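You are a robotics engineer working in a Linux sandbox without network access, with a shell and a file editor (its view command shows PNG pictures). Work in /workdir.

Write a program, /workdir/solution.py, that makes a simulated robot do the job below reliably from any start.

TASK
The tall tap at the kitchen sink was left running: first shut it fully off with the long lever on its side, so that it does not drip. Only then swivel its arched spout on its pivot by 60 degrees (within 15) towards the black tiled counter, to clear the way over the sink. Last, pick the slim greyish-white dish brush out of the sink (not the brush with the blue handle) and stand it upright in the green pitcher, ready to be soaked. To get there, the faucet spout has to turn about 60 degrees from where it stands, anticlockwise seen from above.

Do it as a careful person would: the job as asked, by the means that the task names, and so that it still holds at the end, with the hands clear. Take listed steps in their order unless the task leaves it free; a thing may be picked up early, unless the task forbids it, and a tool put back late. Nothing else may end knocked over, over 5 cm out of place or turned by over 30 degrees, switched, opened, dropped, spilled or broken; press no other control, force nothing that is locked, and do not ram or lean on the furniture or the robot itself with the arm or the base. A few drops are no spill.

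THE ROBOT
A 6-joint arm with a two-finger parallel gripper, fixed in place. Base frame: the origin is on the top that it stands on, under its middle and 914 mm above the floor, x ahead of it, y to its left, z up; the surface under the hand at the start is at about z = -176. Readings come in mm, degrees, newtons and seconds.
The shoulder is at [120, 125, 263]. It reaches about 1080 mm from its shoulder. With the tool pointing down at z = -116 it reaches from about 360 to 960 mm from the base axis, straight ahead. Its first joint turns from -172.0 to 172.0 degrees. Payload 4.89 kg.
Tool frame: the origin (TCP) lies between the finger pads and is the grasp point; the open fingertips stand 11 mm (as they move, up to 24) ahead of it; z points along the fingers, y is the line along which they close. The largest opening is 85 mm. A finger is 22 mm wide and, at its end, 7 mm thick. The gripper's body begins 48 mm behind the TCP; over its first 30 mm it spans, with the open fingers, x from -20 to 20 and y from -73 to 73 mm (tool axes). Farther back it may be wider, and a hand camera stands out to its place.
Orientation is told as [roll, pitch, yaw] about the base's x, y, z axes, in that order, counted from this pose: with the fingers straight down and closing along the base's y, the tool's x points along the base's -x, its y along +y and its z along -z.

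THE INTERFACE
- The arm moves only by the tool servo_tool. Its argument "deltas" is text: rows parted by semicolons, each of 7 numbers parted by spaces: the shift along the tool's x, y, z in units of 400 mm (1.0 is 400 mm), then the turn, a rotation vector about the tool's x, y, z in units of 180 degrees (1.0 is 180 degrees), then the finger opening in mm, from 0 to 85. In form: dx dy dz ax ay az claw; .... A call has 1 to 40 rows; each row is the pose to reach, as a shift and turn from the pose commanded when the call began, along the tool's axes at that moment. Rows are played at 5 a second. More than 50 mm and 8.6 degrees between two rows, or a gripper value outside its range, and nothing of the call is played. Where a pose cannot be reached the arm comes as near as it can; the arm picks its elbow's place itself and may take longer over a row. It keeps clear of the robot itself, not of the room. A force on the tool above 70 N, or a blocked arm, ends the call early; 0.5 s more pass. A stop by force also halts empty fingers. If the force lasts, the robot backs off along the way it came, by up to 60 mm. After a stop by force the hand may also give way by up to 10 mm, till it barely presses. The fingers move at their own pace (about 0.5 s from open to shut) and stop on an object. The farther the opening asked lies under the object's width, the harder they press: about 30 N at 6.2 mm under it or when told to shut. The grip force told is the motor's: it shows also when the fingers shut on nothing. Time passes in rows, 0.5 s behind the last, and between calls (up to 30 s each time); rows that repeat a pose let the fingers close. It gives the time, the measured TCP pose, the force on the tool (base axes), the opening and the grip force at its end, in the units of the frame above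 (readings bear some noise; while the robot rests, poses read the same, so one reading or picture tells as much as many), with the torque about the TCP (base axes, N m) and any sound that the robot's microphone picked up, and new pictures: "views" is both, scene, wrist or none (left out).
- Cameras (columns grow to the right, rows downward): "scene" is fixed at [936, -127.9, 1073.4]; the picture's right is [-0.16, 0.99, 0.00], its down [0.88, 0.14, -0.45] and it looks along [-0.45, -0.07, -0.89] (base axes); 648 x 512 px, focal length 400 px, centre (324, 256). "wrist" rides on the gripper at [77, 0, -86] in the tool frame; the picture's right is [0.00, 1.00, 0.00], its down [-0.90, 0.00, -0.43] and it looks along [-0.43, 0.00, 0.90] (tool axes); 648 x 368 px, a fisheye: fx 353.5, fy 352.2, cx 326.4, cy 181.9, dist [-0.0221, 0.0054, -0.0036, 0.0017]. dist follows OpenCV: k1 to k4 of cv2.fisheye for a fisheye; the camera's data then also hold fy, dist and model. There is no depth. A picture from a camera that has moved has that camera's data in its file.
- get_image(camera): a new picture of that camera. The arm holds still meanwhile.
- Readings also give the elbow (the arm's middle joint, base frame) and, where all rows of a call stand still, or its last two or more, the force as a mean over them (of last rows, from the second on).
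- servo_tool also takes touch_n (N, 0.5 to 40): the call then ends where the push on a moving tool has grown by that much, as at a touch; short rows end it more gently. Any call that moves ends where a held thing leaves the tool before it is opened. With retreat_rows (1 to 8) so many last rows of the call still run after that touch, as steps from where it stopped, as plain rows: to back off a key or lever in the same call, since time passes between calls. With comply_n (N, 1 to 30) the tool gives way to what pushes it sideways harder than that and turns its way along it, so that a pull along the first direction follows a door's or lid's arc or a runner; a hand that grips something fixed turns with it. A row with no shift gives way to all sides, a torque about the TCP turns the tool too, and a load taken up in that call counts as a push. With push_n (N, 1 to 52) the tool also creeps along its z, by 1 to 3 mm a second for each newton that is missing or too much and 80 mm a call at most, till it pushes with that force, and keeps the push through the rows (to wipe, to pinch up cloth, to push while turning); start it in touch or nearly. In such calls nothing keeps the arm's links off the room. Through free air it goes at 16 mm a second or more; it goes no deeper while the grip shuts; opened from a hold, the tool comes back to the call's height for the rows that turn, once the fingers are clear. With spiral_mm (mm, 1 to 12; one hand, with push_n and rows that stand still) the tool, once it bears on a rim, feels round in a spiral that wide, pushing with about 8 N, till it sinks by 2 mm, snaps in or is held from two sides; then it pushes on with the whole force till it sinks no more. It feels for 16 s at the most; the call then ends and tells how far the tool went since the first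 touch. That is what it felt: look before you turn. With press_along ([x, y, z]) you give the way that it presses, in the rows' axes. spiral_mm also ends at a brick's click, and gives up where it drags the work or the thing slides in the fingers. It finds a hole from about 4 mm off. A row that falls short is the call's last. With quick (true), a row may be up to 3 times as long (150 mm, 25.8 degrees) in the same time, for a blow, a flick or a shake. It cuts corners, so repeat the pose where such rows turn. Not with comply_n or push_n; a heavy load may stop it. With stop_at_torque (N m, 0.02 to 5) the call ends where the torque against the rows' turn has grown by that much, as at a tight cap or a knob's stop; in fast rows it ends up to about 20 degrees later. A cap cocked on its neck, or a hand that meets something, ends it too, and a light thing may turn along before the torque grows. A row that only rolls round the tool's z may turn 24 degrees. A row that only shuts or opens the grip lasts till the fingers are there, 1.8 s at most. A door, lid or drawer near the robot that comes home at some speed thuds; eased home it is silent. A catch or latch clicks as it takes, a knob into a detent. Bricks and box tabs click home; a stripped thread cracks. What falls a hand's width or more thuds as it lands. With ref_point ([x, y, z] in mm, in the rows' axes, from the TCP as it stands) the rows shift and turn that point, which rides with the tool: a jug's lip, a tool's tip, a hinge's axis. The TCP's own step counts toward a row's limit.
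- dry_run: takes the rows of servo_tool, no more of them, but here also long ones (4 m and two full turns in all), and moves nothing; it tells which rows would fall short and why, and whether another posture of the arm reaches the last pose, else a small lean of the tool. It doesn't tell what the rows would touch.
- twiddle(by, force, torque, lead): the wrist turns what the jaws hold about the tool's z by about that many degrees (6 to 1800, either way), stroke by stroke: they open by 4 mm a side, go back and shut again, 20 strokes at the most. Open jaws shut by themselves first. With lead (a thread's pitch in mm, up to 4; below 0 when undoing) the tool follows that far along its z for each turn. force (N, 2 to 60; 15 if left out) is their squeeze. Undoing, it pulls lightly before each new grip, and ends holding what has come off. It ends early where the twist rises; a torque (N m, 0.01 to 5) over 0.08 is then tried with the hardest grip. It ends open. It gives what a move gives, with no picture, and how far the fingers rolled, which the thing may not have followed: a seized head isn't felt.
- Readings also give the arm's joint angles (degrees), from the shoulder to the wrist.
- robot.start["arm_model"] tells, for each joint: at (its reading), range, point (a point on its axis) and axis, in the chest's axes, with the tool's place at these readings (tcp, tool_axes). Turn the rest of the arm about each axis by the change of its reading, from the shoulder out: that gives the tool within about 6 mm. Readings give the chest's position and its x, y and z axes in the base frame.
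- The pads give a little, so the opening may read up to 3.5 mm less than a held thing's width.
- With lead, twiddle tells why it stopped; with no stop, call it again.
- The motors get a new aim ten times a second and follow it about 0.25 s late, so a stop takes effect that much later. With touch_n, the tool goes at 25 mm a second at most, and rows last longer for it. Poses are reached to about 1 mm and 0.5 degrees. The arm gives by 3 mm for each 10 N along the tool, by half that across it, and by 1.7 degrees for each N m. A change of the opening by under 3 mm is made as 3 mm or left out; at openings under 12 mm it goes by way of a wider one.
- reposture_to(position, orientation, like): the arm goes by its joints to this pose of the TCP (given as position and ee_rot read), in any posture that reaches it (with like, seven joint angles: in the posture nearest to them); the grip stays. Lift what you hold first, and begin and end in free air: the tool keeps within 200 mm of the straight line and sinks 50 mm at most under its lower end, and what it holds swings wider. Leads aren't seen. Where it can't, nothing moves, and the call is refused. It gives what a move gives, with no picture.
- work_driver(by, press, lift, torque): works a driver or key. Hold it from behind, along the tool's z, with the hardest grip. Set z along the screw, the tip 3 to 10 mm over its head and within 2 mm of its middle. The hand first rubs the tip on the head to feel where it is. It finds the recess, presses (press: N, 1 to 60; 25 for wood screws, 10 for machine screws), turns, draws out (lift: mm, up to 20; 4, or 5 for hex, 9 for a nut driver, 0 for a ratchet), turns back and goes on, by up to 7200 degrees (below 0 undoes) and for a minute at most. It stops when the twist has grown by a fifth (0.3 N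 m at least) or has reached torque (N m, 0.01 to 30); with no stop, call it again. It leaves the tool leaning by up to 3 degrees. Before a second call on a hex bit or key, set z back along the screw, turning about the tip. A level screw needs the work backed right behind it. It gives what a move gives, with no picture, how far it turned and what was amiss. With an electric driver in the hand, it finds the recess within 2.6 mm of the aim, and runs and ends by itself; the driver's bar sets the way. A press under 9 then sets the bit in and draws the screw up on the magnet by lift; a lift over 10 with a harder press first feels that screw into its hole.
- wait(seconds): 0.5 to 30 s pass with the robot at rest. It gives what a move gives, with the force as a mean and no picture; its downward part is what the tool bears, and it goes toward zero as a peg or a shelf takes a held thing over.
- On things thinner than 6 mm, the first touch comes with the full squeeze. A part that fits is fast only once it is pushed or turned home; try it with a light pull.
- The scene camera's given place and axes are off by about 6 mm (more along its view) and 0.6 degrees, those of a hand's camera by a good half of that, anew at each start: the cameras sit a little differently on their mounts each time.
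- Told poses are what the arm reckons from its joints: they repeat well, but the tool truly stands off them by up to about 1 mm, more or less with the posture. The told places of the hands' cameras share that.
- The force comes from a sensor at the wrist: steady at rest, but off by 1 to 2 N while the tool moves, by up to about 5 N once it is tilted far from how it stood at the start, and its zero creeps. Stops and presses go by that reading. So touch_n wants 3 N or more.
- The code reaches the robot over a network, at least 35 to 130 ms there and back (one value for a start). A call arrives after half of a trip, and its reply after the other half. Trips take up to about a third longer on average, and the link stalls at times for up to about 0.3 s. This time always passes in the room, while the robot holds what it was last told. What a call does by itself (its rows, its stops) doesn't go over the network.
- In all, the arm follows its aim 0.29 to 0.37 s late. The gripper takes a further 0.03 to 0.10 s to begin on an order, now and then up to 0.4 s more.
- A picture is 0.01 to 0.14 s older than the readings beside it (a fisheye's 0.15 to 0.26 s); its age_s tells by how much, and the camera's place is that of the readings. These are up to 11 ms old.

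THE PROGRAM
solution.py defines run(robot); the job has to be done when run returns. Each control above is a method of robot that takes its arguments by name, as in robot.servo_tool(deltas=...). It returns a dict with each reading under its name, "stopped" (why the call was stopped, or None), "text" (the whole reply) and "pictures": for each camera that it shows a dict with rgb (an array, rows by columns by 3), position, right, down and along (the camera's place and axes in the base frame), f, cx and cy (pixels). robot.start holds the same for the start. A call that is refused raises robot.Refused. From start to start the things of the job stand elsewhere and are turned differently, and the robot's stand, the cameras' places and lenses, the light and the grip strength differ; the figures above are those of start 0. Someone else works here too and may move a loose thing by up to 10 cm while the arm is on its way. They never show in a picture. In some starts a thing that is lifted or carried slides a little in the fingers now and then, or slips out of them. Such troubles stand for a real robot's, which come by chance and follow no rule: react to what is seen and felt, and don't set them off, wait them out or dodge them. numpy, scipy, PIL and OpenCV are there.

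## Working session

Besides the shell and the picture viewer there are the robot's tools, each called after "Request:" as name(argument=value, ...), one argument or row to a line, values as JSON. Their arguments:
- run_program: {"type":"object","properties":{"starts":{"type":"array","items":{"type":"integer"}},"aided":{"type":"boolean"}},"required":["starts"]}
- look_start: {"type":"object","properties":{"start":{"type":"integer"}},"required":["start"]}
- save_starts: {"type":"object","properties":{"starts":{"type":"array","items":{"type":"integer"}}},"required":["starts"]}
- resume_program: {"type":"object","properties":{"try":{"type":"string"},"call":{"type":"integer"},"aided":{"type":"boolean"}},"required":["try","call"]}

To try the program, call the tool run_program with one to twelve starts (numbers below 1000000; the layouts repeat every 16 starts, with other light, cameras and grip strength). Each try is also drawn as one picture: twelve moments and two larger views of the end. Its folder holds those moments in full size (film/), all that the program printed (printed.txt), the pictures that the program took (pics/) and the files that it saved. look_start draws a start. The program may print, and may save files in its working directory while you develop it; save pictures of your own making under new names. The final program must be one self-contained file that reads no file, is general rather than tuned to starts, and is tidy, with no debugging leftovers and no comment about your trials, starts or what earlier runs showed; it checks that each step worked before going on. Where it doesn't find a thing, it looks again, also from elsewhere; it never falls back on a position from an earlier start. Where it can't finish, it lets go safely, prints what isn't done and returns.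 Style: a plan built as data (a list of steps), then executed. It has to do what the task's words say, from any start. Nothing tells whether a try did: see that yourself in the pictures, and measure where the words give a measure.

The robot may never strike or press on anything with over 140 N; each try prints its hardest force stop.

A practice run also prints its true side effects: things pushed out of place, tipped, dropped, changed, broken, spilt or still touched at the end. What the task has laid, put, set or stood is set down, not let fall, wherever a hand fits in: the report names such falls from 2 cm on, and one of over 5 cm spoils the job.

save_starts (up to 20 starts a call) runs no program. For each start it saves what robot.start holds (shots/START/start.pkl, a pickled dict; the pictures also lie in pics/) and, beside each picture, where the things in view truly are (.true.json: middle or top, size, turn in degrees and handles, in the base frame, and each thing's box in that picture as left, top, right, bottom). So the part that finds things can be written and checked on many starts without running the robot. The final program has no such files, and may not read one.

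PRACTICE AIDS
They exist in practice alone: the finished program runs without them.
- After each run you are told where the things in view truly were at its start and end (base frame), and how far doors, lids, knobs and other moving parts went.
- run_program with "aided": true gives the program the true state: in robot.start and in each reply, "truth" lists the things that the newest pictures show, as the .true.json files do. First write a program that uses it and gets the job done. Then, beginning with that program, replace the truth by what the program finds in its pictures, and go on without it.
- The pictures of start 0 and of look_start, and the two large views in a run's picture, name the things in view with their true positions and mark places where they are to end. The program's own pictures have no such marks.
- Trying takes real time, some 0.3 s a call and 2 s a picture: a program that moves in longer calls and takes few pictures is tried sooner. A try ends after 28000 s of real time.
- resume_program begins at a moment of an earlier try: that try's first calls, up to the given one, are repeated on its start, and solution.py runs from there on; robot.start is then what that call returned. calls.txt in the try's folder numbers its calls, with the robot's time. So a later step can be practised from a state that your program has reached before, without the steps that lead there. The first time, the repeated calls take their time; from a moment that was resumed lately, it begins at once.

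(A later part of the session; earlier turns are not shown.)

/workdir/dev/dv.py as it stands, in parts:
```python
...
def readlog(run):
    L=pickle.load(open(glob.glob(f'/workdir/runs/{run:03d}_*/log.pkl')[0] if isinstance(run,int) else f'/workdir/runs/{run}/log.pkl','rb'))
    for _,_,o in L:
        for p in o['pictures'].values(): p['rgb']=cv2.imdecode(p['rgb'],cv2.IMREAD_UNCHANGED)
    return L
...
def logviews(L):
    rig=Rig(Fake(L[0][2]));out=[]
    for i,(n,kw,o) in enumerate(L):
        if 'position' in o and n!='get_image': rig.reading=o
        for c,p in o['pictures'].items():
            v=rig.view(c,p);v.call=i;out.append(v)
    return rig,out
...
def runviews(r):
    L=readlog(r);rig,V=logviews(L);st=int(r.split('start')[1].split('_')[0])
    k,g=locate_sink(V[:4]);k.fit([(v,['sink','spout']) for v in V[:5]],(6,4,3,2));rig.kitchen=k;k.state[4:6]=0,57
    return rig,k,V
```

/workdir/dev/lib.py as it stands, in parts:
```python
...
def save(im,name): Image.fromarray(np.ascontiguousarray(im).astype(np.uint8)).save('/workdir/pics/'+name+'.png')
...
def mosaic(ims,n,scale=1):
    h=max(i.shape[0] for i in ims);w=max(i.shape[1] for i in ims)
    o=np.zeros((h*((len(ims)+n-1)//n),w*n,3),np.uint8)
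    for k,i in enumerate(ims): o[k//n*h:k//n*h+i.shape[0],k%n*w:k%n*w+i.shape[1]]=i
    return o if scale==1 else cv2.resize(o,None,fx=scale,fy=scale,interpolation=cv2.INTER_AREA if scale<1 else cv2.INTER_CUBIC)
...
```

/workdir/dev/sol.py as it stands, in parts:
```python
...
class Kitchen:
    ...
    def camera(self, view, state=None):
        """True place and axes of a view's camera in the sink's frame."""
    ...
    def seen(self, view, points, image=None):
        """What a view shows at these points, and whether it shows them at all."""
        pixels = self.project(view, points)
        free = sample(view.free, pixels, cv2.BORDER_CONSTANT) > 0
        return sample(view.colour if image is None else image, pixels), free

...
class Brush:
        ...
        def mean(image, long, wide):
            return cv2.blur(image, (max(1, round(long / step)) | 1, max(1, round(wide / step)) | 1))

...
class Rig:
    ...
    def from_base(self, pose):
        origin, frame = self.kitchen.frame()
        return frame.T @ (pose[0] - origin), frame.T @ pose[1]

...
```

Request:
run_program(
  starts=[0],
  aided=true,
)

```text
start 0: the program ran to its end; ended at 126 s after 64 calls; force stops 0; side effects: none; picture: runs/008_start0/film.png
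truly, at the start (base frame, mm): faucet lever middle [517.0, -396.0, 82.0], turned to 45.0 degrees (shut 0.0, open 45.0); faucet spout middle [610.0, -276.0, 315.0], turned to 0.0 degrees (shut 0.0, open 60.0); dish brush middle [692.0, -190.0, -166.0], turned -90.0 degrees; stoneware pitcher middle [848.0, -89.0, -85.0], turned -159.0 degrees
truly, at the end (base frame, mm): faucet lever middle [517.0, -390.0, 84.0], turned to 0.0 degrees (shut 0.0, open 45.0); faucet spout middle [514.0, -329.0, 315.0], turned to 57.6 degrees (shut 0.0, open 60.0); dish brush middle [885.0, -82.0, -35.0], turned 0.0 degrees; stoneware pitcher middle [848.0, -89.0, -85.0], turned -159.0 degrees; soap dispenser pump middle [885.0, -400.0, 168.0], slid to -0.0 (shut 0.0, open 13.0); soap dispenser middle [875.0, -400.0, 78.0], turned 180.0 degrees; soap tray middle [830.0, -400.0, 14.0], turned -90.0 degrees
truly, parts that move: faucet lever turns from 0 (shut) to 45 (open) degrees: 45 at the start, -0 to 45 on the way, 0 at the end; faucet spout turns from 0 (shut) to 60 (open) degrees: 0 at the start, -0.1 to 57.6 on the way, 57.6 at the end; drinking water lever turns from 0 (shut) to 60 (open) degrees: 0 at the start, 0 to 0 on the way, 0 at the end; soap dispenser pump slides from 0 (shut) to 13 (open) mm: -0 at the start, -0 to -0 on the way, -0 at the end; sink window right crank turns from 0 (shut) to 720 (open) degrees: 0 at the start, 0 to 0 on the way, 0 at the end; sink window right sash turns from 0 (shut) to 40 (open) degrees: 0 at the start, 0 to 0 on the way, 0 at the end
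 95.6 [880.0, -89.1, 271.0] [-0.4, 0.3, -1.0] [-0.06, -0.13, 0.0] 12.0 29.5 None
pitcher 0.53 [260. 308.   0.]
  48 servo_tool {} 99.5 [878.1, -88.6, 270.3] [0.3, 2.0, -1.5] [-0.13, -0.14, -0.22] 12.0 29.4 None
pitcher 0.64 [259. 308.   0.]
  51 servo_tool {'touch_n': 4} 103.8 [877.8, -88.5, 210.2] [-0.2, 3.0, -1.1] [-0.2, -0.08, -0.35] 12.0 30.1 stopped in row 15: the force on the tool changed by as much as was asked; the commanded pose now lies on the row's line, as far along as the tool got
pitcher 0.00 [-299.   94.    0.]
  53 servo_tool {'touch_n': 4} 111.0 [865.3, -90.4, 74.0] [0.4, 2.3, -1.9] [-0.16, -0.17, -0.28] 12.0 30.0 None
  54 servo_tool {'touch_n': 3} 113.7 [865.5, -90.5, 63.9] [-0.8, 3.1, 0.0] [-0.18, -0.14, -0.38] 12.0 30.1 stopped in row 11: the force on the tool changed by as much as was asked; the commanded pose now lies on the row's line, as far along as the tool got
touch [ 0.1 -1.1  0.1]
  57 servo_tool {} 116.1 [865.5, -90.5, 63.9] [-0.4, 2.8, -0.8] [-0.16, -0.14, -0.34] 44.9 0.1 None
  59 servo_tool {} 118.8 [800.9, -91.2, 91.0] [1.1, 2.4, -1.4] [-0.15, -0.14, -0.28] 44.9 0.0 None
  61 servo_tool {} 121.3 [801.4, -91.2, 241.2] [0.5, 2.9, -1.8] [-0.18, -0.2, -0.36] 44.9 0.0 None
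  62 servo_tool {} 125.8 [784.1, -48.8, 275.0] [0.4, 1.3, -0.7] [-0.22, 0.03, -0.03] 84.7 0.0 None
[{'name': 'faucet lever', 'centre': [517.0, -390.0, 84.0], 'handles': [[440.0, -390.0, 115.0]], 'moves': 'turns', 'axis': [1.0, 0.0, 0.0], 'pivot': [580.0, -390.0, 75.0], 'now': 0.0, 'shut_open': [0.0, 45.0]}, {'name': 'faucet spout', 'centre': [514.0, -329.0, 315.0], 'handles': [[521.0, -334.0, 400.0]], 'moves': 'turns', 'axis': [0.0, 0.0, 1.0], 'pivot': [610.0, -390.0, 5.0], 'now': 57.6, 'shut_open': [0.0, 60.0]}, {'name': 'dish brush', 'centre': [885.0, -82.0, -35.0], 'size': [24.0, 28.0, 269.0], 'yaw': 0.0, 'tilt': 180, 'foot_top_z': [-170.0, 99.0]}, {'name': 'stoneware pitcher', 'centre': [848.0, -89.0, -85.0], 'size': [173.0, 122.0, 181.0], 'yaw': -159.0, 'tilt': 0, 'foot_top_z': [-176.0, 5.0]}, {'name': 'soap dispenser pump', 'centre': [885.0, -400.0, 168.0], 'handles': [[875.0, -400.0, 174.0]], 'moves': 'slides', 'axis': [0.0, 0.0, -1.0], 'now': -0.0, 'shut_open': [0.0, 13.0]}, {'name': 'soap dispenser', 'centre': [875.0, -400.0, 78.0], 'size': [78.0, 50.0, 137.0], 'yaw': 180.0, 'tilt': 0, 'foot_top_z': [9.0, 146.0]}, {'name': 'soap tray', 'centre': [830.0, -400.0, 14.0], 'size': [80.0, 200.0, 18.0], 'yaw': -90.0, 'tilt': 0, 'foot_top_z': [5.0, 23.0]}]
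```

View /workdir/runs/008_start0/film.png

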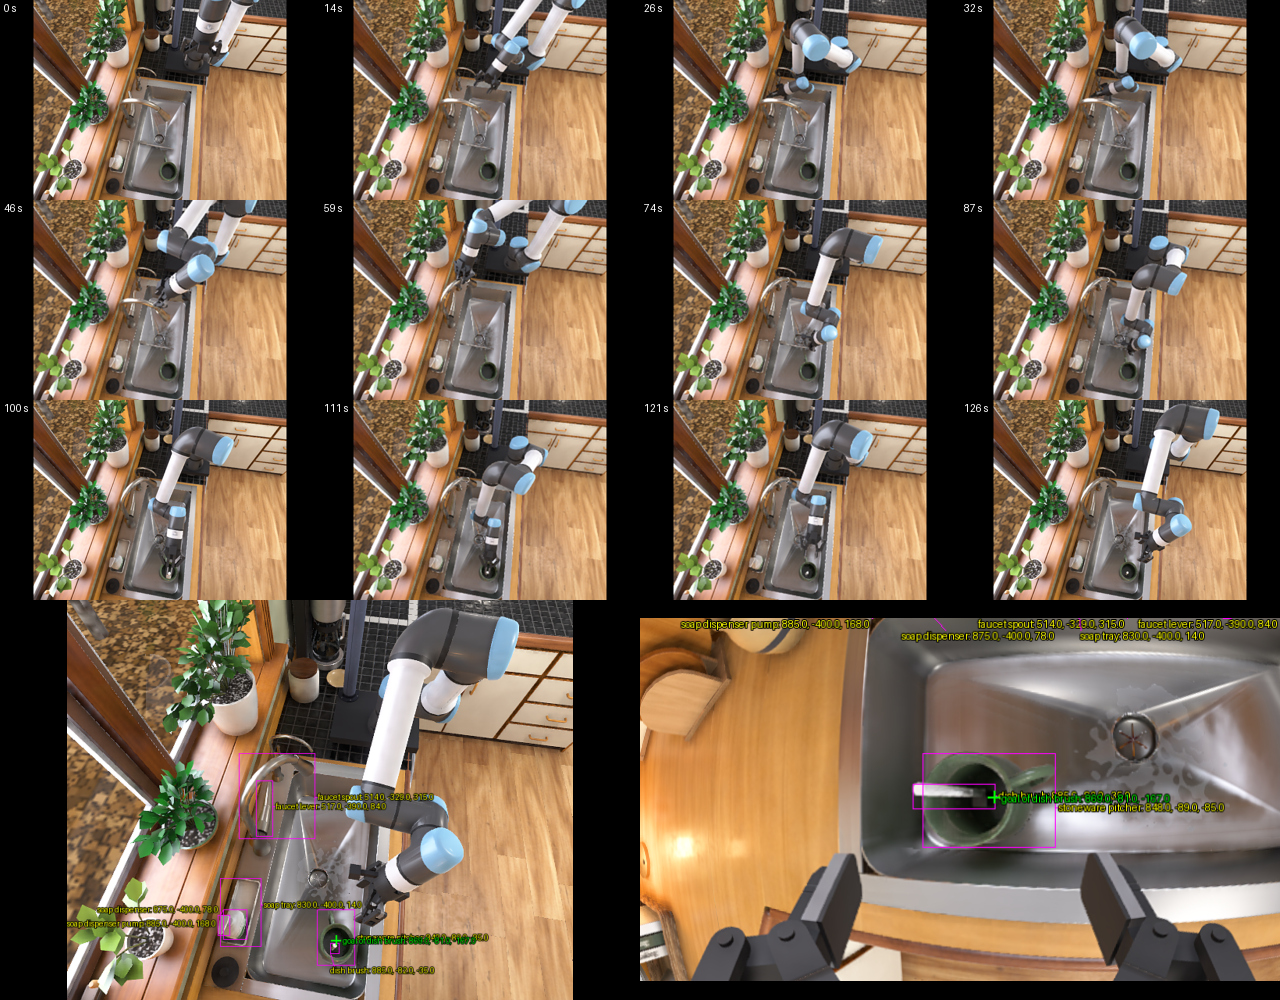

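```bash
cd /workdir; sed -n '/^sp 58/,$p' runs/008_start0/printed.txt | cut -c1-220 | head -40; cd dev; python - <<'EOF'
from dv import *
L=readlog('008_start0');rig,V=logviews(L)
W=[v for v in V if v.name=='wrist'][-12:];print([v.call for v in W])
lib.save(lib.mosaic([v.rgb for v in W],3,.8),'a')
EOF
```

```text
sp 58 [ 0.1  0.3 -0.8] [ 4.4  2.3 -2.6]
  27 servo_tool {} 60.9 [474.2, -303.9, 390.7] [0.5, 1.8, -0.5] [-0.26, 0.02, -0.1] 50.4 0.1 None
  28 servo_tool {} 62.7 [440.4, -282.6, 459.7] [0.7, 1.4, -0.3] [-0.2, 0.04, -0.1] 50.4 0.1 None
  29 servo_tool {} 67.7 [663.1, -93.5, 407.3] [-0.1, 1.6, -1.0] [-0.31, -0.03, 0.09] 85.2 0.1 None
  31 servo_tool {} 70.0 [755.5, -104.6, 229.2] [-0.1, 1.8, -0.8] [-0.28, 0.0, 0.07] 85.2 0.0 None
brush 0.98 [  89.  334. -171.] -90.0 next 0.35
pitcher 0.77 [262. 308.   0.]
(45, 15, 0) 13.68869766850105
  33 servo_tool {} 74.2 [699.3, -93.5, 37.5] [0.2, 0.7, 0.1] [-0.09, 0.02, 0.03] 31.9 0.0 None
brush 0.61 [  92.5  334.6 -171. ] -92.0 next 0.47
  35 servo_tool {} 77.6 [699.5, -93.7, -81.7] [-0.3, 1.0, -0.1] [-0.16, -0.06, 0.05] 31.9 0.1 None
  37 servo_tool {'touch_n': 5} 81.3 [699.3, -93.7, -142.1] [-0.2, 1.2, 0.5] [-0.16, -0.05, 0.04] 31.9 0.0 None
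  38 servo_tool {'touch_n': 4} 83.7 [699.6, -93.6, -150.4] [-0.4, 0.9, 0.6] [-0.13, -0.03, 0.03] 32.4 0.2 stopped in row 9: the force on the tool changed by as much as was asked; the commanded pose now lies on the row's 
touch [0.3 0.4 1.6] s allow a turn about the tool's z of: [280.0, -70.0]
chest position: [-0.0, 0.0, 263.0]
chest axes: [[1.0, 0.0, 0.0], [0.0, 1.0, 0.0], [0.0, 0.0, 1.0]]
stopped in row 9: the force on the tool changed by as much as was asked; the commanded pose now lies on the row's line, as far along as the tool got
  39 servo_tool {} 84.9 [699.6, -93.8, -148.4] [-0.4, 1.4, 0.0] [-0.19, -0.06, 0.04] 32.4 0.2 None
  41 servo_tool {} 86.8 [699.7, -93.8, -148.4] [-0.5, 1.5, 0.2] [-0.22, -0.07, 0.05] 12.0 30.2 None
[-44.3   0.5  13.4] [ 1.  -0.   0.3] [ 0.  8. -0.]
  43 servo_tool {} 89.0 [699.5, -94.0, -108.4] [-0.2, 1.6, -1.5] [-0.19, -0.02, 0.01] 12.0 29.6 None
  45 servo_tool {} 91.7 [699.1, -94.0, 71.2] [-0.2, 1.4, -1.1] [-0.16, -0.06, 0.03] 12.0 29.6 None
(0, 8) 38.99066652425934
  46 servo_tool {} 95.6 [880.0, -89.1, 271.0] [-0.4, 0.3, -1.0] [-0.06, -0.13, 0.0] 12.0 29.5 None
pitcher 0.53 [260. 308.   0.]
  48 servo_tool {} 99.5 [878.1, -88.6, 270.3] [0.3, 2.0, -1.5] [-0.13, -0.14, -0.22] 12.0 29.4 None
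pitcher 0.64 [259. 308.   0.]
  51 servo_tool {'touch_n': 4} 103.8 [877.8, -88.5, 210.2] [-0.2, 3.0, -1.1] [-0.2, -0.08, -0.35] 12.0 30.1 stopped in row 15: the force on the tool changed by as much as was asked; the commanded pose now lies on the row
pitcher 0.00 [-299.   94.    0.]
  53 servo_tool {'touch_n': 4} 111.0 [865.3, -90.4, 74.0] [0.4, 2.3, -1.9] [-0.16, -0.17, -0.28] 12.0 30.0 None
  54 servo_tool {'touch_n': 3} 113.7 [865.5, -90.5, 63.9] [-0.8, 3.1, 0.0] [-0.18, -0.14, -0.38] 12.0 30.1 stopped in row 11: the force on the tool changed by as much as was asked; the commanded pose now lies on the row'
touch [ 0.1 -1.1  0.1]
  57 servo_tool {} 116.1 [865.5, -90.5, 63.9] [-0.4, 2.8, -0.8] [-0.16, -0.14, -0.34] 44.9 0.1 None
  59 servo_tool {} 118.8 [800.9, -91.2, 91.0] [1.1, 2.4, -1.4] [-0.15, -0.14, -0.28] 44.9 0.0 None
  61 servo_tool {} 121.3 [801.4, -91.2, 241.2] [0.5, 2.9, -1.8] [-0.18, -0.2, -0.36] 44.9 0.0 None
  62 servo_tool {} 125.8 [784.1, -48.8, 275.0] [0.4, 1.3, -0.7] [-0.22, 0.03, -0.03] 84.7 0.0 None
[{'name': 'faucet lever', 'centre': [517.0, -390.0, 84.0], 'handles': [[440.0, -390.0, 115.0]], 'moves': 'turns', 'axis': [1.0, 0.0, 0.0], 'pivot': [580.0, -390.0, 75.0], 'now': 0.0, 'shut_open': [0.0, 45.0]}, {'name': '
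[34, 36, 40, 42, 44, 47, 49, 52, 55, 58, 60, 63]
```

View /workdir/pics/a.png

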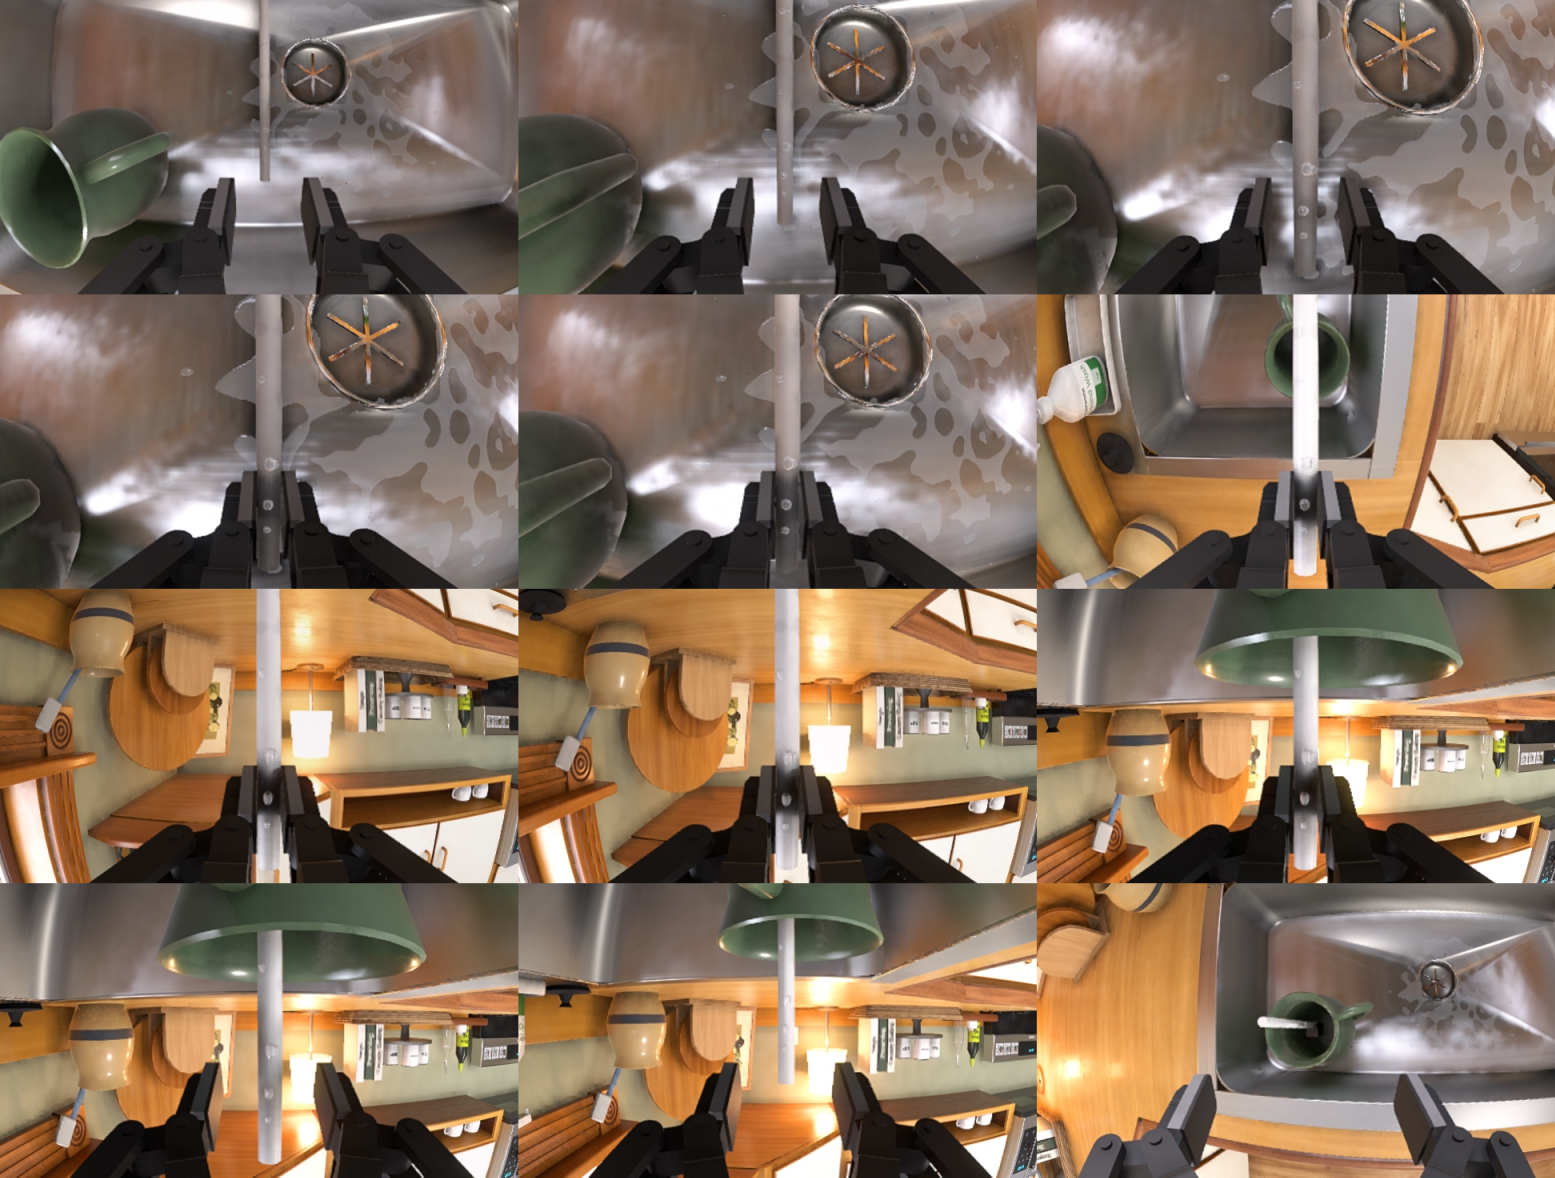

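```bash
cd /workdir/dev; cat > h1.py <<'EOF'
from dv import *
def widths(k,v,rig,xs=np.arange(18,86,4.),z0=18,al=15):
    p,R=rig.from_base(v.tool);out=[]
    eye=(k.camera(v)[0]-p)@R
    for x in xs:
        ys=np.arange(-12,12.01,.1);P=np.stack([np.full_like(ys,x),ys,np.full_like(ys,z0+x*np.tan(np.radians(al)))],1)
        prof=np.mean([k.seen(v,(P+[dx,0,dx*.27])@R.T+p)[0] for dx in np.arange(-2,2.1,.5)],0)
        g=np.linalg.norm((prof[6:]-prof[:-6])*[1,1,1.2],axis=1);y=ys[3:-3];e=[]
        for m in((y<-3)&(y>-9),(y>3)&(y<9)):
            i=np.argmax(g*m);w=g[i-4:i+5]**3;e.append(w@y[i-4:i+5]/w.sum())
        out.append(e)
    return np.array(out),eye
if __name__=='__main__':
  rig,k,V=runviews(sys.argv[1]);np.set_printoptions(precision=1)
  for v in V:
    if v.name=='wrist' and v.call in map(int,sys.argv[2:]):
        e,eye=widths(k,v,rig);print(v.call,e[:,1]-e[:,0],'mid',e.mean(1)[[0,-1]],eye)
EOF
python h1.py 008_start0 42 44 47 49 52 55
```

```text
42 [11.2 11.4 11.6 11.6 11.6 11.6 11.5 11.  11.  11.1 11.1 11.1 11.1 11.9 11.9 11.4 11.4] mid [-0.4 -0.6] [ 78.3  -3.6 -89. ]
44 [11.1 11.1 11.2 11.4 11.4 11.4 11.5 11.4  9.2 11.1 11.2 11.1 11.  11.3 11.2 10.8 10.8] mid [-0.1 -0.4] [ 78.3  -3.6 -89. ]
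47 [11.3 11.2 11.2 11.1 11.3 11.3 11.2 11.1 11.2 11.2 11.2 11.1 11.  10.9 10.9 10.8 10.7] mid [-0.3 -0.5] [ 78.3  -3.6 -89. ]
49 [11.2 11.1 11.1 11.  10.9 10.8 10.8 10.8 10.7 10.6 10.6 10.6 10.5 10.5 10.4 10.3 10.3] mid [-0.4 -0.7] [ 78.3  -3.6 -89. ]
52 [11.1 11.1 14.8 11.  10.9 10.9 11.1 10.9 10.8 10.8 10.8 10.8 10.7 10.6 10.7 10.6 10.6] mid [-0.1 -0.3] [ 78.3  -3.6 -89. ]
55 [11.3 10.9 11.  11.  10.8 10.6 11.  11.  10.3 11.  11.  10.9 10.8 16.1 14.8 11.6 13.5] mid [ 0.1 -1.3] [ 78.3  -3.6 -89. ]
```

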